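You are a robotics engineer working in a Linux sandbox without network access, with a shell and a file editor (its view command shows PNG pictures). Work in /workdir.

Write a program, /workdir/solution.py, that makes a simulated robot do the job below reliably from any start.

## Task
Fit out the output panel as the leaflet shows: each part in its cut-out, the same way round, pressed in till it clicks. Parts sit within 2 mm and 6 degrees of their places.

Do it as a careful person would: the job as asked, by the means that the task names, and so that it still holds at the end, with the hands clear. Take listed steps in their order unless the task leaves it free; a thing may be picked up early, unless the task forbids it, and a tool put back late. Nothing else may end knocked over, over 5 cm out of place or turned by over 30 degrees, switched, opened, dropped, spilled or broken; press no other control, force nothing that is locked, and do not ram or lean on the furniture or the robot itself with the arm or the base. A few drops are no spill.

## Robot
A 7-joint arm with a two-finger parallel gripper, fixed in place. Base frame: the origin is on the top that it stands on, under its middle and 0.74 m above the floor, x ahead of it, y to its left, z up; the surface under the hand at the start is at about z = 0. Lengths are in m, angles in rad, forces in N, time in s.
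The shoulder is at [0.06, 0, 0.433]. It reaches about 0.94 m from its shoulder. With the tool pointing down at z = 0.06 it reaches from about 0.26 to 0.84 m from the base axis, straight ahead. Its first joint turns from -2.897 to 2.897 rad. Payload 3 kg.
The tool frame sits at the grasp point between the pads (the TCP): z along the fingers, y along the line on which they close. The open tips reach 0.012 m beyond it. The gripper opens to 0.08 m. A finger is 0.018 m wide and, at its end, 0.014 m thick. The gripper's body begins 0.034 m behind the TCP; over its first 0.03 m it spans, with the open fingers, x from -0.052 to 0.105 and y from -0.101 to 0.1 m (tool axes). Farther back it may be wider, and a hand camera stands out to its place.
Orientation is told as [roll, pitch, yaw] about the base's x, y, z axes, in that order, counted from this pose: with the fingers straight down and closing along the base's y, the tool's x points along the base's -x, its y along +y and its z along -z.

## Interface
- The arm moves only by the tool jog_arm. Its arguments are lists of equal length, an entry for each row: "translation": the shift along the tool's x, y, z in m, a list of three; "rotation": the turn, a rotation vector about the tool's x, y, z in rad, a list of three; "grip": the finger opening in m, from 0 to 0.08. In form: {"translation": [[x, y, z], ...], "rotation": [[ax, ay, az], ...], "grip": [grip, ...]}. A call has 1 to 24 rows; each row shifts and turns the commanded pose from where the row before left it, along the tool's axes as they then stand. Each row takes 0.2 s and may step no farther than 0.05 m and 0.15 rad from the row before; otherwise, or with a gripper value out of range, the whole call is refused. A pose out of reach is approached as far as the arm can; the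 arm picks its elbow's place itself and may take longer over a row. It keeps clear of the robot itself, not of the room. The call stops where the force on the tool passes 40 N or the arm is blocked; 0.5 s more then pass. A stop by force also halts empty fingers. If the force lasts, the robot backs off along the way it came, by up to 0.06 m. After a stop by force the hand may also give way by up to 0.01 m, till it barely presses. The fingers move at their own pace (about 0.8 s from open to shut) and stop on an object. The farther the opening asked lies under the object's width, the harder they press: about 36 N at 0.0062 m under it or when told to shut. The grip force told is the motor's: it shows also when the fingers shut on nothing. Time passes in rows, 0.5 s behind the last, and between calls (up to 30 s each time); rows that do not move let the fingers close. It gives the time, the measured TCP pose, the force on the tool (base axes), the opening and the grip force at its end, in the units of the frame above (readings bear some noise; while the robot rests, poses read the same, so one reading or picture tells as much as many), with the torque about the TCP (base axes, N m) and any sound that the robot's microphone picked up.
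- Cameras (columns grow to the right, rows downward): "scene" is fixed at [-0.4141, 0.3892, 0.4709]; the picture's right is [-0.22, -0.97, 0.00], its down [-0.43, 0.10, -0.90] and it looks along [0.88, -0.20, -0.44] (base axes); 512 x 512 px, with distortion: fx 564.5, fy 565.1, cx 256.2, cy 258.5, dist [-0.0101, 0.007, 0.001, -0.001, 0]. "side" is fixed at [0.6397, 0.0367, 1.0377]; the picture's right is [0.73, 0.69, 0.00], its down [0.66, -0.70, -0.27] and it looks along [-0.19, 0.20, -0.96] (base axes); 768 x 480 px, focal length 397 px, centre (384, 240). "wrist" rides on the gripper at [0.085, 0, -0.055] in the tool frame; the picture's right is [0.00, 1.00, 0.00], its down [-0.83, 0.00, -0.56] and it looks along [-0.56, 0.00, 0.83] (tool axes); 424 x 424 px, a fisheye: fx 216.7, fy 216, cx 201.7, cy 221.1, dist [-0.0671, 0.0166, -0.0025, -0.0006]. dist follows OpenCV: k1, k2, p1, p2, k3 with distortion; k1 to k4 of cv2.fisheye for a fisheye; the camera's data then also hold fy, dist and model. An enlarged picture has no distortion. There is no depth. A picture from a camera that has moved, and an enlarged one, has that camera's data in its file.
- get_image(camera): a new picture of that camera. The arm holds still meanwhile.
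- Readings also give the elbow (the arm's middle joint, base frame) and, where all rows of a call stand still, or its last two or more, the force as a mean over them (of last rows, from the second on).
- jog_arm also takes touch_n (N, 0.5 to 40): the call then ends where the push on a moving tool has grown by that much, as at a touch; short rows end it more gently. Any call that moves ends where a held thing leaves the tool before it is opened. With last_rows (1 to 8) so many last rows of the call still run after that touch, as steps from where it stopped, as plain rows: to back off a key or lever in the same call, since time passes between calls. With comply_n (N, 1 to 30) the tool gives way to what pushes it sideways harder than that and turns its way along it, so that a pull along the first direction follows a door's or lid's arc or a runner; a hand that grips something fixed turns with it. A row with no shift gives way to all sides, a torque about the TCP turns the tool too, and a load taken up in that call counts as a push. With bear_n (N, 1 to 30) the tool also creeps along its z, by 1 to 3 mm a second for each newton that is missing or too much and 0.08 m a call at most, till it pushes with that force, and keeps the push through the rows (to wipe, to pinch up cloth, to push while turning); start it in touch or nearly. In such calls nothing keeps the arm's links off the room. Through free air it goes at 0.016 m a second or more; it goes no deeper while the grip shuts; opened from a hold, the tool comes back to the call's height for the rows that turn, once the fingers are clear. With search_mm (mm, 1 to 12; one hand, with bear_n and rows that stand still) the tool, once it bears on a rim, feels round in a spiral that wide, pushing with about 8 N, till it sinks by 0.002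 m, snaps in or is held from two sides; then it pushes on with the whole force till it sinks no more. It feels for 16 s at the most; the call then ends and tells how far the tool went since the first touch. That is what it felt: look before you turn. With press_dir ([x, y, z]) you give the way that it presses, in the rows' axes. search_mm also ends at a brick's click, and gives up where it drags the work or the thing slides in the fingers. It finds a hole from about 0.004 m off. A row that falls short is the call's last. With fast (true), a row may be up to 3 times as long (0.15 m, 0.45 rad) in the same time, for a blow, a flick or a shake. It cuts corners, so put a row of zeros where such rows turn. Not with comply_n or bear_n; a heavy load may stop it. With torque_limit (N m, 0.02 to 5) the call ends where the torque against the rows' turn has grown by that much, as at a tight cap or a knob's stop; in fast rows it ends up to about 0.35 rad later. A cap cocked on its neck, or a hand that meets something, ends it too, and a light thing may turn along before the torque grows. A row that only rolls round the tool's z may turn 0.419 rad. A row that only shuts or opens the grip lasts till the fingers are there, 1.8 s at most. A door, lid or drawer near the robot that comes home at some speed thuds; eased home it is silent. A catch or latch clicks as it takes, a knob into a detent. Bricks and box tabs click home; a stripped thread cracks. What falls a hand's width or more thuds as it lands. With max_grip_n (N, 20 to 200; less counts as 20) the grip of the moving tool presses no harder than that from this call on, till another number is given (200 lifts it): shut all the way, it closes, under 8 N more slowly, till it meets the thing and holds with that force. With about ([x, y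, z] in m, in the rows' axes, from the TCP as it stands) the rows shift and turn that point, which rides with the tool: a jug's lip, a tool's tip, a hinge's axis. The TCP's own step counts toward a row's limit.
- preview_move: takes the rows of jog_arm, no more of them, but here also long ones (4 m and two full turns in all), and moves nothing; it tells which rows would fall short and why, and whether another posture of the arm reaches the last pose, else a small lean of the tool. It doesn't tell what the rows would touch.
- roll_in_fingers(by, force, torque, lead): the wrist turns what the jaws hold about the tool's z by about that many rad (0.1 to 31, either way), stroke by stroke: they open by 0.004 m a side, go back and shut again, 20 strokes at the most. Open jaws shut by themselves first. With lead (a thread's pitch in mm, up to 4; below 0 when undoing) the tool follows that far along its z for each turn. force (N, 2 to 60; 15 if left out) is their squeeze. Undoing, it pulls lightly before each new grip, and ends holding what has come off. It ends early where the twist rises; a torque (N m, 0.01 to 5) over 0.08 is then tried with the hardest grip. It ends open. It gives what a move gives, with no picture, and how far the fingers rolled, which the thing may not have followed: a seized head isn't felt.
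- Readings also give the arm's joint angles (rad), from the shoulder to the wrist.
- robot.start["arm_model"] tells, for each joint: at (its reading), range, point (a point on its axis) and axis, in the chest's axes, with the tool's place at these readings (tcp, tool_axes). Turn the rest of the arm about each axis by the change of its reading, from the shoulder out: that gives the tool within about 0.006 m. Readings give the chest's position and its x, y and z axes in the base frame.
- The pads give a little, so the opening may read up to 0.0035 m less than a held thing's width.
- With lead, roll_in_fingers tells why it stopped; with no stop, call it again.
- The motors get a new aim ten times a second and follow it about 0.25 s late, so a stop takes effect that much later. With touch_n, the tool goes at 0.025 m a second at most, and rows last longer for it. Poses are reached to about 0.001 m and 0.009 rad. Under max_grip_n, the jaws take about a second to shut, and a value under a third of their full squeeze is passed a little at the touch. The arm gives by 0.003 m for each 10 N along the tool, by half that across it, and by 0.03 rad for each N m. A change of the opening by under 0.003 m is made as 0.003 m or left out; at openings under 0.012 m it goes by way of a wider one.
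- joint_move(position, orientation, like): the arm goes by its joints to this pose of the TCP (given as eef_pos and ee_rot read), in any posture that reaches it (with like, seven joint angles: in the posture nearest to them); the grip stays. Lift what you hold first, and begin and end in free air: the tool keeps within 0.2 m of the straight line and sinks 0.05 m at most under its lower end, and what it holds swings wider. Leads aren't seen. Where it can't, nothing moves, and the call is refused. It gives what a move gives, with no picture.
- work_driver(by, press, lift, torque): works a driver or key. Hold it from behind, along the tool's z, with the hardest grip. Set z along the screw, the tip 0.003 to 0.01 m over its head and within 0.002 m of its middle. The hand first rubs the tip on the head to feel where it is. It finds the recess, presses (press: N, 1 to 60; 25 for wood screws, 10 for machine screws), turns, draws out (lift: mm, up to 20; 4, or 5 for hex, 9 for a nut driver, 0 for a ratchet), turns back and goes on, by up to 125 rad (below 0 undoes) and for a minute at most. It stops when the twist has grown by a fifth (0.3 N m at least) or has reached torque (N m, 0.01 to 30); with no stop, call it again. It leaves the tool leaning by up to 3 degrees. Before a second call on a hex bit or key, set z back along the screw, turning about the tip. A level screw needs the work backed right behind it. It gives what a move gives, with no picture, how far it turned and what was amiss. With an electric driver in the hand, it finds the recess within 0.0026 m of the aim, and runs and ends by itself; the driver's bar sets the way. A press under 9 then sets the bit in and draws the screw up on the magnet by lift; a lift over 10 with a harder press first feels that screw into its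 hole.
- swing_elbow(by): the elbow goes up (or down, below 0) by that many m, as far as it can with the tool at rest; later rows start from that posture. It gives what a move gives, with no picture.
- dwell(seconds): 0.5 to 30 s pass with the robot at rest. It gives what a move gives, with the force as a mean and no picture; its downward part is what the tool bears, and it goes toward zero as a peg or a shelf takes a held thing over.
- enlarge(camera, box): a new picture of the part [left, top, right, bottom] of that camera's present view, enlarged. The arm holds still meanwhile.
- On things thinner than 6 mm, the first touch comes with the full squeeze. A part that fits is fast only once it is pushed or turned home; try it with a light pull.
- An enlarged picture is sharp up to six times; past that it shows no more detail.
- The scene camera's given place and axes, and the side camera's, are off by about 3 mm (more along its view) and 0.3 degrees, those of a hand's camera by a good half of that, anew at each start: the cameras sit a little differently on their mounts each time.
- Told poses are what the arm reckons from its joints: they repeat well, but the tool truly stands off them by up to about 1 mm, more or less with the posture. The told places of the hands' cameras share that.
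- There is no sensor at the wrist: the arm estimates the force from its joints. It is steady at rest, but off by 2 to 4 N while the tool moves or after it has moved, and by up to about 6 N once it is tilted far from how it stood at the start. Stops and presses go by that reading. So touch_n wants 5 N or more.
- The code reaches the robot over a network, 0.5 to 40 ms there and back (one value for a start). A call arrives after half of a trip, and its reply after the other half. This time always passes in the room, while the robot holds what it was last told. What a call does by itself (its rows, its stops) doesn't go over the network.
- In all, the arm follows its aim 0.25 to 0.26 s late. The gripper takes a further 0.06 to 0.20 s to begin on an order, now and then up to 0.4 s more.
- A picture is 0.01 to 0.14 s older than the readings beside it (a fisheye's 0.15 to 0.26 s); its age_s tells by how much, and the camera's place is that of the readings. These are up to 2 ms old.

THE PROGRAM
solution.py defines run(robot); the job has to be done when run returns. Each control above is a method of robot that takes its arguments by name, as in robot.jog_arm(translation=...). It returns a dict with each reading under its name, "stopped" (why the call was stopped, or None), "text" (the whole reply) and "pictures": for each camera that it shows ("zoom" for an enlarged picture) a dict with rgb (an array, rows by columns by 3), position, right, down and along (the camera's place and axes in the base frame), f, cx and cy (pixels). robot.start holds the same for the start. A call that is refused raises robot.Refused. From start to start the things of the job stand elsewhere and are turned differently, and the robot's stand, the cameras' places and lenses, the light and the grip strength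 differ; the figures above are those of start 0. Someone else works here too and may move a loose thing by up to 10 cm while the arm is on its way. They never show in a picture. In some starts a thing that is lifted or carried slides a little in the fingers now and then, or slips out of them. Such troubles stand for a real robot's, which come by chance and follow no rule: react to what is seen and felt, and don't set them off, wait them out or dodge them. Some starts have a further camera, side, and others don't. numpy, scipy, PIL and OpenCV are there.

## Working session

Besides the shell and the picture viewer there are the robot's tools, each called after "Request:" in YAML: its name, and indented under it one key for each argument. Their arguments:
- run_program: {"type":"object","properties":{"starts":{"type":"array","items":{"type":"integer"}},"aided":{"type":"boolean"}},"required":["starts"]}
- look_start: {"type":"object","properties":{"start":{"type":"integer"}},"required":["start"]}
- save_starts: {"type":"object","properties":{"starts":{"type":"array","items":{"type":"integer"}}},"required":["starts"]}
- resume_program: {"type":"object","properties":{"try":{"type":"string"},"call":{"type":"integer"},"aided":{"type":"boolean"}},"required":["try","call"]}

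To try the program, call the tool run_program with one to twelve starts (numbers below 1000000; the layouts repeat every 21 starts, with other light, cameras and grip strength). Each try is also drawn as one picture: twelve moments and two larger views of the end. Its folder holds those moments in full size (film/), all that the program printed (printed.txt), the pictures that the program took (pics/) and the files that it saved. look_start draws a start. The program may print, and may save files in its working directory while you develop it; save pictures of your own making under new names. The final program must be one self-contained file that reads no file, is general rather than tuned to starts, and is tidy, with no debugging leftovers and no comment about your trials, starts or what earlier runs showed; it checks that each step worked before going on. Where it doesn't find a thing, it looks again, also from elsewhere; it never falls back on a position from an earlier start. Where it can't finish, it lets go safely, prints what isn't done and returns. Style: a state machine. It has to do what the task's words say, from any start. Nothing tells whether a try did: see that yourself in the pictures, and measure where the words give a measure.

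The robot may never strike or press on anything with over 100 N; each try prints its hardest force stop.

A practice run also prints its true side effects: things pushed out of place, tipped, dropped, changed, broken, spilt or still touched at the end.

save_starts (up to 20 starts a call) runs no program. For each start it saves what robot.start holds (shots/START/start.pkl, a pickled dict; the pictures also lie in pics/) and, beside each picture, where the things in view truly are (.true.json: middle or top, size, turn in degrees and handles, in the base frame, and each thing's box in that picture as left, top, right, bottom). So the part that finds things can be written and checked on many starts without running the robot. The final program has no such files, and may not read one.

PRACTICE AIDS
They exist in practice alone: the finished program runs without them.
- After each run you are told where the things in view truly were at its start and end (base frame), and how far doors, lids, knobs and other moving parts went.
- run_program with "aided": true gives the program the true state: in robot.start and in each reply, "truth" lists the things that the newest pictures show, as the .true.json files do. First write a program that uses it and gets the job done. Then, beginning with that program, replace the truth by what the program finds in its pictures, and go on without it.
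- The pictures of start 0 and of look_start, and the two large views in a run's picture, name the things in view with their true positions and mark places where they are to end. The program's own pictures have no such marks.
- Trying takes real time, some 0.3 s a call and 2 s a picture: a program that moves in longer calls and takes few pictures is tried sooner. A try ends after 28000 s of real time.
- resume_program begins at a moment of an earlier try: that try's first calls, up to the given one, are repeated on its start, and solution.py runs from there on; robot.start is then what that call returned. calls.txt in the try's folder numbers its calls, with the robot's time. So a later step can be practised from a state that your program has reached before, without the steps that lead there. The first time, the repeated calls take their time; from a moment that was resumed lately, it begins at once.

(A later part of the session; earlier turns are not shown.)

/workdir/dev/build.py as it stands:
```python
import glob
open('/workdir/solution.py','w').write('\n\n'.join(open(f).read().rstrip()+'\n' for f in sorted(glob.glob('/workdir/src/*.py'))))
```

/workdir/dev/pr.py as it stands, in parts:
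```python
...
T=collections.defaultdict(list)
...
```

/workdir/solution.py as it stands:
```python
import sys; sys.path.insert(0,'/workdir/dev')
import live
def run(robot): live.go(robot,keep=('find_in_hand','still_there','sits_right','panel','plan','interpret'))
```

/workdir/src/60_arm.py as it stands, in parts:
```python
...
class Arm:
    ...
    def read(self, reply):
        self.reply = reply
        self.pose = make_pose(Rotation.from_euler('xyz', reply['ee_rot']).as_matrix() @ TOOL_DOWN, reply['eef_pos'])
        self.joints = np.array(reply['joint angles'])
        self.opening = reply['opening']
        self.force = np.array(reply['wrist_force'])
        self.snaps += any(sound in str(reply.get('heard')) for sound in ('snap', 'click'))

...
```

```bash
cd /workdir; cat src/80_job.py; cat dev/pr.py; cat dev/live.py
```

```text
# ---------------------------------------------------------------------------------------------
# The job
# ---------------------------------------------------------------------------------------------

GRIP_FORCE, INSERT_FORCE, PRESS_FORCE = 30.0, 10.0, 30.0
CATCH_HEIGHT = 12.5 * MM    # a part that stands less proud than this is held by its catches
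HOVER = 2.5 * MM            # of a part's foot over the panel, while it is lined up
PICKS_PER_PART, PRESSES_PER_PART = 14, 5
REGIONS = [(-250, 0), (270, 0), (10, -130), (10, 130), (-300, -250), (300, -250), (-480, 0), (480, 0)]


class Stuck(Exception):
    """The job cannot go on."""


def likely_holds(hold, grasp):
    """A part's poses in the tool's frame once the jaws have centred it and turned it square, or not quite."""
    pad = carry(hold @ grasp, 5 * MM * Z)
    across = hold[:3, :3] @ grasp[:3, 1]
    squaring = unit(np.cross(across, Y)) * angle_between(across, Y)
    return [nudge(hold, np.r_[-pad[1] * Y, share * squaring], pad) for share in (1, 0.75, 0.5, 0.25, 0)]


class Job:
    """A state machine: each state is a method that does one step, checks it and returns the next."""

    def __init__(self, robot):
        self.arm = Arm(robot)
        self.rng = np.random.default_rng(0)
        self.bench = None
        self.hints, self.regions, self.sweeps = [], list(REGIONS), 0
        self.awkward = []                       # where the parts lie that the hand could not get at
        self.part = self.move = None
        self.hold, self.other_holds = None, []  # the held part's pose in the tool's frame
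        self.pallet = None                      # as it shows from over the cut-out in hand
        self.proud = 0.0                        # by how much a pressed part stands over its seat
        self.picks = self.presses = self.snaps = 0

    def run(self):
        state = self.rise
        while state:
            try:
                state = state()
            except (Stuck, self.arm.robot.Refused) as reason:
                print(f'Cannot go on: {reason}')
                state = None if state == self.let_go else self.let_go
        self.report()

    @property
    def slot(self):
        """The next cut-out in the leaflet's order."""
        return next((slot for slot in SLOTS if self.bench is None or slot not in self.bench.fitted), None)

    # --- Finding the way about -------------------------------------------------------------------

    def rise(self):
        """Lifts the hand for a wide view and brings the arm away from the post on its stand."""
        arm = self.arm
        arm.grip = 0.0
        arm.line(raised(arm.pose, max(0.02, 0.38 - arm.pose[2, 3])), 0.04)
        for _ in range(8):
            if clearance(arm_boxes(arm.joints[None]), STAND_BOXES.only([-1]), 0.08)[0] > 0.07:
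                break
            arm.line(nudge(arm.aim, np.r_[0, 0, 0, 0, 0, -0.15 * np.sign(arm.joints[0])], SHOULDER), 0.04)
        return self.locate_pallet

    def locate_pallet(self):
        arm = self.arm
        for heading in (None, 0.0, 0.8, -0.8):
            if heading is not None:
                arm.travel(np.array([heading, -0.2, 0, 2.2, 0, 1.15, 0]), STAND_BOXES)
            view = arm.overview()
            pallet, score = find_pallet(view)
            pallet, support = fit_edges([view], FIXTURE, pallet, (10, 7, 5, 4), free=(1, 1, 0, 0, 0, 1))
            if score > 0.3 and support > 0.45:
                self.bench = Bench(pallet)
                return self.locate_leaflet
        raise Stuck('the panel is nowhere to be seen')

    def locate_leaflet(self):
        """Finds the board that the leaflet stands on, so as to keep clear of it."""
        bench, views = self.bench, []
        for slants in ((20, 20), (35, 5)):
            views += self.arm.look_round(bench, [bench.point(x, 200, 80) for x in (-130, 130)], 0.2, 0.48, slants)
            leaflet, support = find_leaflet(views, bench.pallet)
            if support > 0.35:
                bench.leaflet = leaflet
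                break
        return self.measure_panel

    def measure_panel(self):
        bench, views = self.bench, []
        for enough, slants in ((0.7, (35, 5, 48, 20)), (0.5, (20, 35, 20, 35))):
            views += self.arm.look_round(bench, bench.panel_halves, 0.065, 0.22, slants)
            pallet, mount, support = calibrate(views, bench.pallet)
            if support > enough:
                bench.pallet, self.arm.mount = pallet, mount
                bench.white = panel_colour(views, bench)
                return self.choose
        raise Stuck('the cut-outs of the panel cannot be made out')

    # --- Finding the parts -----------------------------------------------------------------------

    def choose(self):
        """Decides which part to deal with next."""
        bench, slot = self.bench, self.slot
        if slot is None:
            return self.final_check
        options = [part for part in bench.loose if part.kind is slot.kind]
        if not options or any(map(bench.missing, KINDS)) and (self.hints or self.regions):
            return self.search
        self.part = min(options, key=lambda part: part.tilt)
        return self.inspect

    def search(self):
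        """Looks for missing parts: closely where something was noticed, else over the next region."""
        bench = self.bench
        if self.hints:
            self.look_closely(self.hints.pop(0))
        elif self.regions:
            x, y = self.regions.pop(0)
            tiles = [bench.point(x + i, y + j, 15) for i in (-90, 90) for j in (-100, 100)]
            slants = (35, 5, 48) if self.sweeps else (20, 20, 35)
            views = self.arm.look_round(bench, tiles, 0.12, 0.38, slants)
            self.hints = interpret(views, bench, bench.point(x, y, 0), (200, 220), self.rng)[1][:6]
        elif self.sweeps < 2:
            self.regions, self.sweeps = list(REGIONS), self.sweeps + 1
        else:
            raise Stuck(f'no {self.slot.kind.name} can be found')
        return self.choose

    def look_closely(self, point, slants=(35, 35, 35)):
        views = self.arm.look_round(self.bench, [point], 0.05, 0.19, slants)
        return interpret(views, self.bench, point, (45, 45), self.rng)[0]

    def inspect(self):
        """Measures just how the chosen part lies."""
        kind, point = self.part.kind, self.part.centre
        for slants in ((35, 35, 35), (5, 20, 48, 48)):
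            found = [part for part in self.look_closely(point, slants) if part.kind is kind]
            if found:
                self.part = min(found, key=lambda part: length(part.centre - point))
                if self.part.facing_known or self.part.tilt > 5 * DEG:
                    return self.plan
        return self.plan if found else self.lose(point)

    def lose(self, point):
        """Forgets a part that is no longer where it was, and has it looked for round a point."""
        if self.part in self.bench.loose:
            self.bench.loose.remove(self.part)
        self.arm.load = self.hold = None
        self.count_pick()
        self.hints, self.sweeps = [], 0
        self.regions = [carry(invert(self.bench.pallet), point)[:2] / MM, *REGIONS]
        return self.choose

    def count_pick(self):
        self.picks += 1
        if self.picks > PICKS_PER_PART:
            raise Stuck(f'too many tries at the {self.slot.kind.name}')

    # --- Taking a part ---------------------------------------------------------------------------

    def plan(self):
        """Plans to fit the part or to stand it up; if it is hemmed in, turns to a neighbour first."""
        bench, part, slot = self.bench, self.part, self.slot
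        self.count_pick()
        self.move = plan_move(part, slot, bench)
        if self.move:
            return self.reach
        if bench.tried:
            bench.tried = []
            return self.plan
        self.awkward.append(part.centre)
        others = [other for other in bench.loose if length(other.centre - self.awkward[0]) < 0.12
                  and all(length(other.centre - point) > 8 * MM for point in self.awkward)]
        if not others:
            raise Stuck(f'the hand cannot get at the {slot.kind.name}')
        self.part = min(others, key=lambda other: length(other.centre - self.awkward[0]))
        return self.inspect

    def glance(self):
        """A picture of the part from where the hand is."""
        self.arm.settle()
        return self.arm.close_up(self.part.centre, self.part.kind.shape.radius + 12 * MM)

    def still_there(self, views):
        """Checks the part against the newest view, and corrects its place from all of them."""
        bench, part = self.bench, self.part
        shape, screens, reaches = part.kind.shape, bench.scenery(without=[part]), (2.5, 1.5, 1, 0.7)
        area, shown = skin_of(part.kind, 400).agreement(part.pose, [Evidence(views[-1], bench, without=[part])])
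        pose, support = fit_edges(views[-1:], shape, part.pose, reaches, screens, (1, 1, 0, 0, 0, 0))
        if shown > 80 and support + max(area / shown, -0.1) < 0.5:
            return False
        if len(views) > 1:
            pose, support = fit_edges(views, shape, part.pose, reaches, screens, (1, 1, 1, 0, 0, 0))
        if support > 0.35 and pose_gap(pose, part.pose)[0] < 4 * MM:
            part.pose = pose
        return True

    def reach(self):
        """Brings the open jaws round the part."""
        arm, part, pick = self.arm, self.part, self.move.pick
        planned = part.centre
        arm.set_grip(pick.opening)
        self.bench.tried.append(pick.tool)
        if not arm.travel(pick.joints, self.bench.obstacles()):
            return self.inspect
        views = [self.glance()]
        if not self.still_there(views):
            return self.inspect
        tool = shift(part.centre - planned) @ pick.tool
        arm.line(shift(0.75 * (pick.mouth - pick.tool)[:3, 3]) @ tool)
        arm.line(tool, 5 * MM, touch_n=10)
        if pose_gap(arm.pose, tool)[0] < 3 * MM and self.still_there([*views, self.glance()]):
            return self.grip
        return self.withdraw

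    def withdraw(self):
        """Takes the open hand back from the part."""
        self.arm.set_grip(self.move.pick.opening)
        self.arm.line(self.move.pick.mouth)
        return self.inspect

    def grip(self):
        """Closes the jaws and lifts the part."""
        arm, part, grasp = self.arm, self.part, self.move.grasp
        holds = likely_holds(invert(arm.pose) @ part.pose, grasp.poses[0])
        arm.set_grip(0, max_grip_n=GRIP_FORCE)
        if not -3.5 * MM < arm.opening - grasp.widths[0] < 2 * MM:
            return self.withdraw
        self.hold, self.other_holds, self.awkward = holds[0], holds[1:], []
        if not arm.line(self.move.pick.mouth, 5 * MM, touch_n=15) and self.holding:
            arm.line(raised(arm.pose, LANE / 2), 5 * MM)
        return self.carry_over

    # --- Carrying it -----------------------------------------------------------------------------

    @property
    def holding(self):
        return self.arm.opening > 6 * MM

    def measure_hold(self):
        """Sees how the part sits in the jaws; tells how far it has slid and turned."""
        arm, part, before = self.arm, self.part, self.hold
        part.pose = arm.pose @ self.hold
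        view = self.glance()
        part.pose = arm.pose @ self.hold
        pose, support = find_in_hand(view, part, arm.pose @ np.array([self.hold, *self.other_holds]), self.bench)
        self.other_holds = []
        if support > 0.35:
            part.pose = pose
        self.hold = invert(arm.pose) @ part.pose
        arm.load = part.kind.boxes.at(self.hold)
        return pose_gap(before, self.hold)

    def carry_over(self):
        """Takes the part to the mouth of the lane that leads to its goal."""
        arm, bench, part, move = self.arm, self.bench, self.part, self.move
        failures = 0
        for _ in range(6):
            if not self.holding:
                return self.lose(arm.pose[:3, 3])
            self.measure_hold()
            slid, turned = pose_gap(invert(self.hold), move.grasp.poses[0])
            if failures > 1 or slid > 1.5 * MM or turned > 4 * DEG:
                move.grasp.poses[0] = invert(self.hold)
                slot = move.placing.slot if failures < 2 else None
                move.placing = (slot and plan_seating(part, move.grasp, slot, bench)
                                or plan_placing(part, move.grasp, np.zeros(1), bench)[1] or move.placing)
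            station = move.placing.station
            away, askew = pose_gap(arm.pose, station.mouth)
            if away < 8 * MM and askew < 5 * DEG:
                return self.line_up if move.placing.slot else self.set_down
            if not arm.travel(station.joints, bench.obstacles(without=[part])) and self.holding:
                bench.tried.append(station.tool)
                failures += 1
        self.put_down_here()
        return self.lose(arm.pose[:3, 3])

    def set_down(self):
        """Lowers the part till it touches, and lets it go."""
        arm, placing = self.arm, self.move.placing
        tool = placing.goal @ invert(self.hold)
        if arm.line(raised(tool, 4 * MM), 5 * MM, touch_n=10):
            arm.line(raised(tool, -3 * MM), 0.7 * MM, touch_n=5)
        if not self.holding:
            return self.lose(arm.pose[:3, 3])
        self.part.pose = arm.pose @ self.hold
        self.release(placing.station.opening)
        arm.line(placing.station.mouth)
        return self.inspect if self.part.kind is self.slot.kind else self.choose

    def release(self, opening):
        self.arm.set_grip(opening)
        self.arm.load = self.hold = None

    def put_down_here(self):
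        """Lowers what the hand holds till it touches, and lifts the empty hand."""
        arm = self.arm
        if self.hold is not None and self.holding:
            arm.line(raised(arm.pose, -arm.pose[2, 3]), 2 * MM, touch_n=6)
            self.release(arm.opening + 10 * MM)
        arm.line(raised(arm.pose, LANE), 5 * MM, touch_n=10)

    # --- Fitting it ------------------------------------------------------------------------------

    @property
    def seat(self):
        """The pose that the part is to have in its cut-out."""
        placing = self.move.placing
        facing = make_pose(self.bench.pallet[:3, :3].T @ placing.goal[:3, :3])
        return self.pallet @ placing.slot.seat @ facing

    def sight_panel(self, heights, reaches):
        """Corrects the panel's place by a picture that shows it along with the held part."""
        bench, slot = self.bench, self.move.placing.slot
        view = self.arm.close_up(bench.point(slot.x, slot.y, PANEL_TOP), 0.06)
        screens = [(part.kind.shape, part.pose) for part in bench.parts()]
        pallet, support = max((fit_edges([view], PANEL_EDGES, raised(self.pallet, height * MM), reaches, screens,
                                         (1, 1, 1, 0, 0, 1)) for height in heights), key=lambda fit: fit[1])
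        if support > 0.65:
            self.pallet = pallet

    def line_up(self):
        """Holds the part just over its cut-out."""
        arm = self.arm
        self.pallet, self.snaps = self.bench.pallet, arm.snaps
        self.sight_panel((0, -2.5, 2.5), (2.5, 1.8, 1.2, 0.7, 0.5))
        for _ in range(3):
            arm.line(raised(self.seat, self.part.kind.neck * MM + HOVER) @ invert(self.hold), 5 * MM, touch_n=10)
            if not self.holding:
                return self.lose(arm.pose[:3, 3])
            slid, turned = self.measure_hold()
            if slid > 3 * MM or turned > 6 * DEG:
                break
            self.sight_panel((0,), (1.5, 1, 0.7, 0.5))
            if length((self.part.pose - self.seat)[:2, 3]) < 2 * MM:
                return self.insert
        return self.back_off

    def back_off(self):
        """Lifts the part off the panel again, for a new start."""
        self.count_pick()
        self.arm.line(raised(self.arm.pose, 40 * MM))
        return self.carry_over

    def insert(self):
        """Lowers the part into the cut-out, feeling for it if need be; lets go only once it is well inside."""
        arm, placing = self.arm, self.move.placing
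        seated = self.seat @ invert(self.hold)
        on_rim = raised(seated, self.part.kind.neck * MM)
        goal = raised(seated, (placing.goal - self.bench.pallet @ placing.slot.seat)[2, 3])
        deep_enough = max(goal[2, 3] + 1.5 * MM, seated[2, 3] + CATCH_HEIGHT)
        arm.line(raised(on_rim, HOVER + 1 * MM))
        arm.push_down(goal[2, 3], INSERT_FORCE)
        arm.ease_off()
        if self.holding and arm.pose[2, 3] > deep_enough:
            arm.feel_for_hole()
        if not self.holding:
            return self.lose(arm.pose[:3, 3])
        if arm.pose[2, 3] > deep_enough or length((arm.pose - goal)[:2, 3]) > 6 * MM:
            return self.back_off
        self.proud, self.presses = arm.pose[2, 3] - seated[2, 3], 0
        self.release(placing.station.opening)
        arm.line(raised(arm.aim, 22 * MM))
        return self.press

    def press(self):
        """Pushes the part home with the fingertips, sparing any control on it."""
        arm, kind, axes = self.arm, self.part.kind, self.move.placing.station.tool[:3, :3]
        top = carry(self.seat, (kind.face if np.isfinite(kind.ledge) else kind.height) * MM * Z)
        tip = np.array([-5 * MM * np.sign(axes[2, 0]) * (abs(axes[2, 0]) > 4 * DEG), 0, FINGERTIP])
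        tool = make_pose(axes, top - axes @ tip)
        arm.set_grip(self.move.grasp.widths[0] - 2 * kind.ledge * MM)
        arm.line(raised(tool, max(arm.pose[2, 3] - tool[2, 3], 20 * MM)))
        arm.line(raised(tool, max(self.proud, 0) + 4 * MM), 3 * MM, touch_n=8)
        if arm.pose[2, 3] - tool[2, 3] < kind.neck * MM:
            arm.push_down(tool[2, 3] - 4 * MM, PRESS_FORCE, wobble=min(self.presses, 2) * 0.6 * MM)
        self.proud, self.presses = arm.pose[2, 3] - tool[2, 3], self.presses + 1
        arm.line(raised(arm.aim, tool[2, 3] - arm.aim[2, 3] + 45 * MM))
        return self.verify

    def sits_right(self, slot, views):
        """Whether the views show a part in this slot, the right way round and not standing proud."""
        kind, seat = slot.kind, self.bench.pallet @ slot.seat
        screens, merits = [(SHEET_SCREEN, self.bench.pallet)], []
        for guess in raised(seat, np.array([0, 4, 8, 12]) * MM):
            pose, support = fit_edges(views, kind.shape, guess, (1.5, 1, 0.7), screens, (1, 1, 0, 0, 0, not kind.round))
            merits.append(support - 0.1 * pose_gap(pose, guess)[0] / MM)
        shown = Part(kind, seat)
        settle_facing(shown, views, screens)
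        return merits[0] > max(0.25, max(merits) - 0.15) and pose_gap(shown.pose, seat)[1] < 45 * DEG

    def verify(self):
        """Checks by sound, depth and sight that the part is home.

        The fewer the signs, the more presses it gets before they count.  A part that sticks in
        its catches is never pulled out, as the panel would come with it.
        """
        bench, part, slot = self.bench, self.part, self.move.placing.slot
        part.pose = bench.pallet @ slot.seat
        clicked, flush = self.arm.snaps > self.snaps, -2.5 * MM < self.proud < 3.5 * MM
        in_place = self.sits_right(slot, [self.glance()])
        signs = np.count_nonzero([clicked, flush, in_place])
        if (clicked or signs == 2) and signs + self.presses > 3:
            bench.loose.remove(part)
            bench.fitted[slot] = part
            self.picks, bench.tried = 0, []
            print(f'Fitted: {slot.kind.name}' + ('' if clicked else ' (no click was heard)'))
            return self.choose
        caught = clicked or -2.5 * MM < self.proud < CATCH_HEIGHT
        if self.presses < (PRESSES_PER_PART if caught else 2):
            return self.press
        if caught:
            raise Stuck(f'the {slot.kind.name} does not go home')
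        part.pose = raised(part.pose, max(self.proud, 0))
        return self.inspect

    # --- Ending ----------------------------------------------------------------------------------

    def final_check(self):
        bench = self.bench
        views = self.arm.look_round(bench, bench.panel_halves, 0.065, 0.25, (35, 20))
        for slot in SLOTS:
            if not self.sits_right(slot, views):
                del bench.fitted[slot]
        return None

    def let_go(self):
        self.put_down_here()
        return None

    def report(self):
        left = [slot.kind.name for slot in SLOTS if self.bench is None or slot not in self.bench.fitted]
        print(f'Not fitted: {", ".join(left)}' if left else 'All parts are fitted.')


def run(robot):
    Job(robot).run()
import re,glob,sys,collections
import numpy as np
T=collections.defaultdict(list)
for f in sorted(sum((glob.glob(f'/workdir/runs/{p}*/log.txt') for p in sys.argv[1:]),[])):
    L=open(f).read()
    for m in re.finditer(r'== press[^\n]*? (\w+)\([^\n]*\n(.*?)== verify(.*?)sits_right [\w ]+ (True|False)',L,re.S):
        C=re.findall(r"#\d+ jog_arm.*?\} (\[.*?\]) F=(\[.*?\])(.*)",m[2])
        P=np.array([eval(c[0]) for c in C])*1e3; F=np.array([eval(c[1]) for c in C]); sn=[i for i,c in enumerate(C) if 'snap' in c[2]]
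        proud=P[-2,2]-(P[-1,2]-45); L_=F[3:-1]-F[3]
        pre=L_[:sn[0]-3,2].max() if sn and sn[0]>3 else 0 if sn else L_[:,2].max()
        T[m[1]].append(f"{f.split('start')[1].split('/')[0]}:{pre:.0f}{'' if sn else 'X'}/{L_[-1,2]:.0f} p{proud:.1f} s{np.abs(L_[:,:2]).max():.0f} d{np.abs(P[3:-1,:2]-P[3,:2]).max():.1f}"+('' if m[4]=='True' else ' BAD')+(' STOP' if 'stopped' in m[2] else ''))
for k,v in T.items(): print(k,' | '.join(v),'\n')
"""Runs the job from src with logging."""
import lib, pickle, traceback, copy
from lib import *
from rec import Rec
def raw(x):
    if isinstance(x,View): d=dict(x.__dict__); d['_tones']={}; d.pop('hand',None); return ('view',d)
    if isinstance(x,Part): return ('part',x.kind.name,x.pose.copy())
    if isinstance(x,Bench): return dict(pallet=x.pallet,leaflet=x.leaflet,white=x.white,loose=[raw(p) for p in x.loose],fitted=[(SLOTS.index(s),p.pose) for s,p in x.fitted.items()])
    if isinstance(x,dict): return {k:raw(v) for k,v in x.items()}
    if isinstance(x,(list,tuple)): return [raw(v) for v in x]
    return x
def go(robot,keep=('find_in_hand','still_there','sits_right','panel'),stop_after=None):
    R=Rec(robot); job=lib.Job(R); out=open('rec.pkl','wb'); cur=['']; trail=[]
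    def dump(tag,**kw):
        if tag in keep: pickle.dump(dict(tag=tag,n=R.n,state=cur[0],bench=raw(job.bench),**raw(kw)),out); out.flush()
    def pp(p):
        c=carry(invert(job.bench.pallet),p.centre)/MM; return f'{p.kind.name.split()[-1]}({c[0]:.1f},{c[1]:.1f},{c[2]:.1f} t{p.tilt/DEG:.0f}{"" if p.facing_known else "?"})'
    def delta(a,b,frame): # b relative to a in frame axes: mm, deg
        return np.r_[(b[:3,3]-a[:3,3])@frame/MM, turn_vector(b[:3,:3]@a[:3,:3].T)@frame/DEG].round(2)
    fe=lib.fit_edges
    def fit_edges(views,shape,pose,reaches,screens=(),free=(1,)*6,axes=np.eye(3)):
        p,s=fe(views,shape,pose,reaches,screens,free,axes)
        if cur[0] not in('search','inspect'):
            M=shift(shape.middle) if shape.radius<0.1 else shift([job.slot.x*MM,job.slot.y*MM,.048]) if job.slot and job.bench and shape is PANEL_EDGES else np.eye(4)
            R.log(f'     fit {"panel" if shape.radius>.1 else "part"} n={len(views)} free={"".join(str(int(f)) for f in free)} d={delta(pose@M,p@M,views[-1].tool[:3,:3])} sup={s:.2f}')
            if shape is PANEL_EDGES: dump('panel',views=views,pose=pose,got=p)
        return p,s
    lib.fit_edges=fit_edges
    it=lib.interpret
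    def interpret(views,bench,middle,reach,rng):
        dump('interpret',views=views,middle=middle,reach=reach); t=time.time()
        f,left=it(views,bench,middle,reach,rng); R.log('     found',len(views),'views',[pp(p) for p in f],'left',[(carry(invert(bench.pallet),x)/MM).round() for x in left],f'{time.time()-t:.1f}s'); return f,left
    lib.interpret=interpret
    fh=lib.find_in_hand
    def find_in_hand(view,part,likely,bench):
        c=cur[0]; cur[0]='search'; p,s=fh(view,part,likely,bench); cur[0]=c; dump('find_in_hand',view=view,kind=part.kind.name,expected=part.pose,got=p,likely=likely)
        d=delta(part.pose@shift(part.kind.shape.middle),p@shift(part.kind.shape.middle),view.tool[:3,:3]); R.log(f'     fit phand {d} sup={s:.2f}')
        if max(abs(d[:3]))>2 or max(abs(d[3:]))>6: trail.append(f'slid({d[0]:.0f},{d[2]:.0f},{length(d[3:]):.0f}|{s:.1f})')
        return p,s
    lib.find_in_hand=find_in_hand
    st=job.still_there
    def still_there(views):
        before=job.part.pose; dump('still_there',views=views,part=job.part)
        area,shown=skin_of(job.part.kind,400).agreement(before,[Evidence(views[-1],job.bench,[job.part])])
        r=st(views); R.log(f'     still_there {r} {area:.0f}/{shown:.0f}'); return r
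    job.still_there=still_there
    sr=job.sits_right
    def sits_right(slot,views):
        r=sr(slot,views); dump('sits_right',views=views,slot=SLOTS.index(slot)); R.log('     sits_right',slot.kind.name,r); return r
    job.sits_right=sits_right
    ln=job.arm.line
    def line(goal,*a,**k):
        r=ln(goal,*a,**k); R.log(f'        line ok={r} err={delta(goal,job.arm.pose,np.eye(3))}'); return r
    job.arm.line=line
    def wrap(name):
        f=getattr(job,name)
        def g():
            cur[0]=name; R.log(f'== {name} real={time.time()-R.t0:.0f} #{R.n}',pp(job.part) if job.part else '')
            if name=='plan': dump('plan',part=job.part)
            if name=='reach':
                m=job.move; G=m.grasp.poses[0]; T=m.pick.tool; Q=m.placing.station.tool
                txt=('F' if m.placing.slot else 'T')+f'{job.part.tilt/DEG:.0f}'
                trail.append(job.part.kind.name.split()[-1][:3]+txt)
                R.log(f'     move {txt} w={m.grasp.widths[0]/MM:.0f} open={m.pick.opening/MM:.0f} at={(G[:3,3]/MM).round()} tw={pose_gap(job.part.pose@G,T)[1]/DEG:.0f} tilt {angle_between(T[:3,2],-Z)/DEG:.0f}->{angle_between(Q[:3,2],-Z)/DEG:.0f} lean {angle_between(m.placing.goal[:3,2],Z)/DEG:.0f} to {(carry(invert(job.bench.pallet),m.placing.goal[:3,3])/MM).round()} cost {m.pick.cost:.1f}+{m.placing.station.cost:.1f} lane={unit((m.pick.mouth-T)[:3,3]).round(1)}')
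            if name in('withdraw','back_off','let_go'): trail.append(name.upper())
            if stop_after and name=='choose' and len(job.bench.fitted)>=stop_after: return None
            return f()
        g.__name__=name; setattr(job,name,g)
    for name in STATES: wrap(name)
    lo=job.lose
    def lose(p): trail.append('LOSE@'+cur[0]); R.log('     LOSE'); return lo(p)
    job.lose=lose
    try: job.run()
    except Exception: R.log(traceback.format_exc()); print(traceback.format_exc()[-600:])
    R.log('TRAIL',' '.join(trail),f'real={time.time()-R.t0:.0f} calls={R.n} fitted={len(job.bench.fitted) if job.bench else 0}')
    print(' '.join(trail),f'real={time.time()-R.t0:.0f}')
import re
_src=open('/workdir/src/80_job.py').read()
STATES=[n for n in re.findall(r'(?<!@property)\n    def (\w+)\(self\):',_src) if n not in('run','report','count_pick','glance','measure_hold','put_down_here')]
```

```bash
cd /workdir; export OMP_NUM_THREADS=1 OPENBLAS_NUM_THREADS=1
python - <<'E'
import re
s=open('dev/pr.py').read()
s=s.replace("        pre=L_","        if len(L_)==0: T[m[1]].append(f.split('start')[1].split('/')[0]+':nopush'); continue\n        pre=L_")
s=s.replace("L_=F[3:-1]-F[3]","L_=F[3:-1]-F[min(3,len(F)-1)]")
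open('dev/pr.py','w').write(s)
E
python dev/pr.py 028; grep -h TRAIL runs/028*/log.txt; awk 'length>120' <(cat src/*.py) | wc -l; python -m pyflakes --version; python -m pycodestyle --version
```

```text
outlet 107:15/17 p0.3 s3 d0.2 | 107:19/16 p-0.2 s5 d0.9 | 108:2/17 p0.4 s3 d0.8 | 108:18/16 p0.6 s4 d1.8 | 109:13/16 p0.2 s5 d0.8 | 109:10/16 p1.1 s4 d1.1 | 110:2/20 p0.5 s3 d0.5 | 110:17/18 p0.3 s2 d0.6 | 111:15/17 p1.0 s4 d0.7 | 111:14/18 p0.7 s4 d0.9 | 112:15/15 p0.4 s3 d0.4 | 112:14/17 p1.4 s4 d1.2 | 113:0/16 p0.8 s4 d0.8 | 113:17/17 p0.5 s3 d1.1 | 114:13/18 p0.6 s2 d0.9 | 114:17/18 p1.0 s4 d1.3 | 115:2/16 p0.4 s4 d0.6 | 115:18/20 p0.7 s2 d0.9 | 117:12/15 p0.5 s3 d1.2 | 117:12/18 p0.3 s3 d1.1 | 121:2/21 p0.3 s2 d0.5 | 121:0/16 p0.4 s4 d0.6 | 122:2/16 p0.5 s3 d0.9 | 122:0/16 p1.0 s2 d1.1 

meter 107:18/18 p0.7 s3 d1.1 | 108:15/17 p1.6 s2 d1.1 | 109:16/16 p1.6 s2 d1.0 | 110:16/16 p1.2 s2 d0.9 | 111:13/17 p2.1 s4 d0.7 | 112:16/15 p2.1 s3 d0.3 | 113:12/16 p1.1 s2 d0.5 | 114:16/16 p1.5 s2 d1.0 | 115:22/22 p1.8 s3 d0.7 | 117:18/19 p1.5 s2 d1.3 | 121:9/15 p1.3 s5 d0.8 | 122:18/18 p0.9 s3 d1.0 

module 107:17/17 p-0.2 s2 d0.7 | 108:15/17 p-0.3 s4 d0.7 | 109:18/16 p0.6 s2 d0.6 | 110:15/15 p-0.7 s2 d1.0 | 111:17/15 p0.4 s2 d0.7 | 112:18/16 p0.4 s2 d0.9 | 113:17/16 p0.3 s4 d1.2 | 114:17/16 p1.5 s3 d0.8 | 115:18/17 p0.6 s2 d0.6 | 117:17/18 p0.1 s2 d0.8 | 121:15/16 p0.6 s4 d0.4 | 122:14/17 p0.3 s3 d0.7 

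switch 107:16/16 p-0.7 s3 d0.3 | 108:16/16 p0.0 s2 d0.6 | 109:15/18 p-0.4 s3 d0.7 | 110:17/16 p-0.5 s4 d0.3 | 111:18/16 p-0.4 s2 d0.4 | 112:15/16 p1.0 s3 d0.5 | 113:13/17 p0.3 s2 d0.5 | 114:18/17 p0.6 s2 d0.3 | 115:18/19 p0.4 s2 d0.7 | 117:18/17 p0.5 s3 d0.4 | 121:16/15 p1.4 s3 d0.6 | 122:16/18 p-0.6 s2 d0.5 

lamp 107:16/16 p-0.2 s4 d1.2 | 108:12/16 p0.9 s5 d1.8 | 109:14/16 p0.4 s3 d1.0 | 110:18/17 p0.0 s4 d0.8 | 111:17/17 p0.5 s5 d1.2 | 112:12/16 p0.5 s2 d0.8 | 113:13/16 p0.5 s3 d0.9 | 114:12/15 p1.6 s4 d0.9 | 115:14/16 p1.6 s2 d0.8 | 117:19/16 p1.6 s2 d0.8 | 121:14/15 p0.8 s3 d0.7 | 122:13/15 p0.2 s4 d2.1 

breaker 107:16/16 p0.3 s3 d0.7 | 108:16/17 p-0.7 s3 d0.7 | 109:15/17 p-0.4 s2 d0.9 | 110:18/16 p0.3 s3 d0.6 | 111:17/16 p0.8 s2 d0.9 | 112:10/16 p-0.2 s3 d1.2 | 113:13/16 p0.4 s3 d0.6 | 114:14/18 p1.5 s3 d1.3 | 115:18/16 p0.5 s2 d0.5 | 117:14/15 p0.0 s3 d1.0 | 121:16/16 p0.1 s3 d0.7 | 122:17/15 p0.7 s3 d0.7 

TRAIL outF0 outF0 metF2 modT179 LOSE@inspect modT180 modT84 modF0 swiT170 LOSE@carry_over swiT171 swiT85 swiF0 lamT86 lamT86 lamF1 breT85 slid(-2,-1,27|0.7) breT84 breF1 real=810 calls=861 fitted=7
TRAIL outF0 LOSE@carry_over outT24 outF0 outT163 outT82 outF0 metT33 metF0 modT180 modT84 modF0 swiT85 swiF0 lamT49 lamF1 breT83 breF1 real=782 calls=859 fitted=7
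TRAIL outF0 outF0 metT83 metT83 metF0 modT84 modF0 swiF1 lamT86 lamT85 lamF1 breT83 breF0 real=639 calls=701 fitted=7
TRAIL outF0 outT82 LOSE@carry_over outT82 outF0 metF1 modT83 modT83 LOSE@carry_over modT180 modT84 modF0 swiF0 lamT86 lamF1 breT85 breT84 breF2 real=769 calls=829 fitted=7
TRAIL outF0 outF0 metF1 modT84 modF0 swiT84 slid(-1,0,8|0.8) swiF1 lamT86 lamT85 lamF1 breT84 breT85 breF1 real=661 calls=700 fitted=7
TRAIL outF0 outT26 outF0 metF1 modT49 LOSE@inspect modT83 modF1 swiT85 swiT85 swiF0 lamT84 slid(-0,-0,11|0.7) slid(-3,2,5|1.0) lamF1 breT84 WITHDRAW breT84 WITHDRAW breT84 breT84 breF2 real=757 calls=820 fitted=7
TRAIL outF0 outT82 outF0 metT26 slid(0,-0,8|0.7) metF1 LOSE@carry_over metT82 metF1 modT83 modF0 swiT132 swiT85 slid(1,4,4|0.8) swiF1 lamT85 lamF1 breT82 breF1 real=777 calls=806 fitted=7
TRAIL outF0 outF0 metF1 modT84 modF0 swiT86 swiT85 swiF0 lamT86 slid(-2,0,15|1.0) lamF0 breT82 slid(-0,0,9|0.9) breT84 breF1 real=647 calls=703 fitted=7
TRAIL outF0 outF0 metT31 metF1 modT83 modF0 swiT85 swiT85 swiF1 lamT86 lamT86 lamF1 breT85 slid(0,-0,15|0.9) breF0 real=696 calls=734 fitted=7
TRAIL outF0 outT25 outF0 metF1 modT94 modT83 modF0 swiT171 swiT85 swiF1 lamT50 slid(-4,1,8|0.9) lamF0 breT84 breT84 breF2 real=708 calls=752 fitted=7
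TRAIL outT0 outF0 outF0 metF0 modT180 modT84 modF0 swiF0 lamT85 slid(-3,2,4|0.8) lamF0 breT85 slid(1,-0,16|0.9) breF0 real=619 calls=666 fitted=7
TRAIL outF0 outF4 metT82 metF1 modT180 modT84 modF0 swiT39 swiF0 lamT86 slid(-0,0,9|1.0) lamF1 breT128 breT83 breF1 real=661 calls=719 fitted=7
12
python3.13: No module named pyflakes
python3.13: No module named pycodestyle
```

```bash
cd /workdir; cp -r src /tmp/src_028; python dev/build.py; cp solution.py dev/built_028.py
cat > dev/lint.py <<'E'
import ast,re,collections,sys
s=open('/workdir/solution.py').read(); t=ast.parse(s)
loads=collections.Counter(n.id for n in ast.walk(t) if isinstance(n,ast.Name) and isinstance(n.ctx,ast.Load))
attrs=collections.Counter(n.attr for n in ast.walk(t) if isinstance(n,ast.Attribute) and isinstance(n.ctx,ast.Load))
for n in ast.walk(t):
    if isinstance(n,(ast.Import,ast.ImportFrom)):
        for a in n.names:
            if not loads[a.asname or a.name]: print('unused import',a.name)
    if isinstance(n,(ast.FunctionDef,ast.ClassDef)) and not loads[n.name] and not attrs[n.name] and not n.name.startswith('__'): print('unused def',n.name)
    if isinstance(n,ast.Attribute) and isinstance(n.ctx,ast.Store) and not attrs[n.attr]: print('unused attr',n.attr)
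    if isinstance(n,ast.FunctionDef):
        l={x.id for x in ast.walk(n) if isinstance(x,ast.Name) and isinstance(x.ctx,ast.Load)}
        for x in ast.walk(n):
            if isinstance(x,ast.Name) and isinstance(x.ctx,ast.Store) and x.id not in l and x.id!='_': print('unused local',n.name,x.id)
        for a in n.args.args:
            if a.arg not in l and a.arg!='self': print('unused arg',n.name,a.arg)
for n in t.body:
    if isinstance(n,ast.Assign):
        for x in ast.walk(n):
            if isinstance(x,ast.Name) and isinstance(x.ctx,ast.Store) and not loads[x.id]: print('unused global',x.id)
import builtins
stores={n.id for n in ast.walk(t) if isinstance(n,ast.Name) and not isinstance(n.ctx,ast.Load)}|{n.name for n in ast.walk(t) if isinstance(n,(ast.FunctionDef,ast.ClassDef,ast.ExceptHandler))}|{n.arg for n in ast.walk(t) if isinstance(n,ast.arg)}|{(a.asname or a.name) for n in ast.walk(t) if isinstance(n,(ast.Import,ast.ImportFrom)) for a in n.names}|set(dir(builtins))
print('undefined',[k for k in loads if k not in stores])
for i,l in enumerate(s.split('\n'),1):
    if len(l)>120: print(i,len(l),l)
E
python dev/lint.py
```

```text
unused import field
undefined []
363 123                     (WHITE, np.array([[14.5, -6.9, 25.7], [16.1, -6.9, 25.7], [13.3, 1.3, 25.7], [11.6, 1.3, 25.7]]) * MM),
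364 124                     (WHITE, np.array([[14.7, -6.9, 25.7], [16.3, -6.9, 25.7], [19.2, 1.3, 25.7], [17.5, 1.3, 25.7]]) * MM)])
955 122             self.likelihood[material] += (1 + np.sum(((features - middle) / spread) ** 2, 0) / 6) ** -4.5 / spread.prod(0)
958 128         lens = np.array([[view.focal[0], 0, view.middle[0] + 0.5], [0, view.focal[1], view.middle[1] + 0.5], [0, 0, 1 / scale]])
1060 121         return skin_of(kind, count).borne_out(poses, evidence) * (1 - 0.03 * np.minimum(unrest(poses, kind, pallet), 25))
1065 123             steps = rng.normal(size=(len(poses), 16, 6)) * np.repeat([reach * MM, 1.4 * reach * MM / kind.shape.radius], 3)
1171 123     poses = [fit_edges(views, kind.shape, part.pose @ make_pose(about_z(2 * np.pi * i / kind.turns)), (1, 0.7), screens)[0]
1535 121         yield make_pose(about_z(degrees * DEG)), *(np.resize(size, 2)[::order] * MM for size in (kind.body, kind.flange))
1544 124             spots.append((spin @ shift([along, 0, band]), flange[1], flange[1], 0.6 * kind.round + 25 * abs(along), np.inf))
1552 124                       kind.height * MM, (400 if kind.round else 25) * np.hypot(x, y) + 6 * np.isfinite(kind.ledge), np.inf))
1689 144     leans = [(0, 0)] + [(sign * lean, cost) for sign in (1, -1) for lean, cost in ((4, 1.2), (8, 4 if part.kind.round else 2), (90, STEP_COST))]
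1762 122         i, placing = plan_placing(part, chosen, np.array([pick.cost for _, pick in picks]), bench) if picks else (0, None)
```

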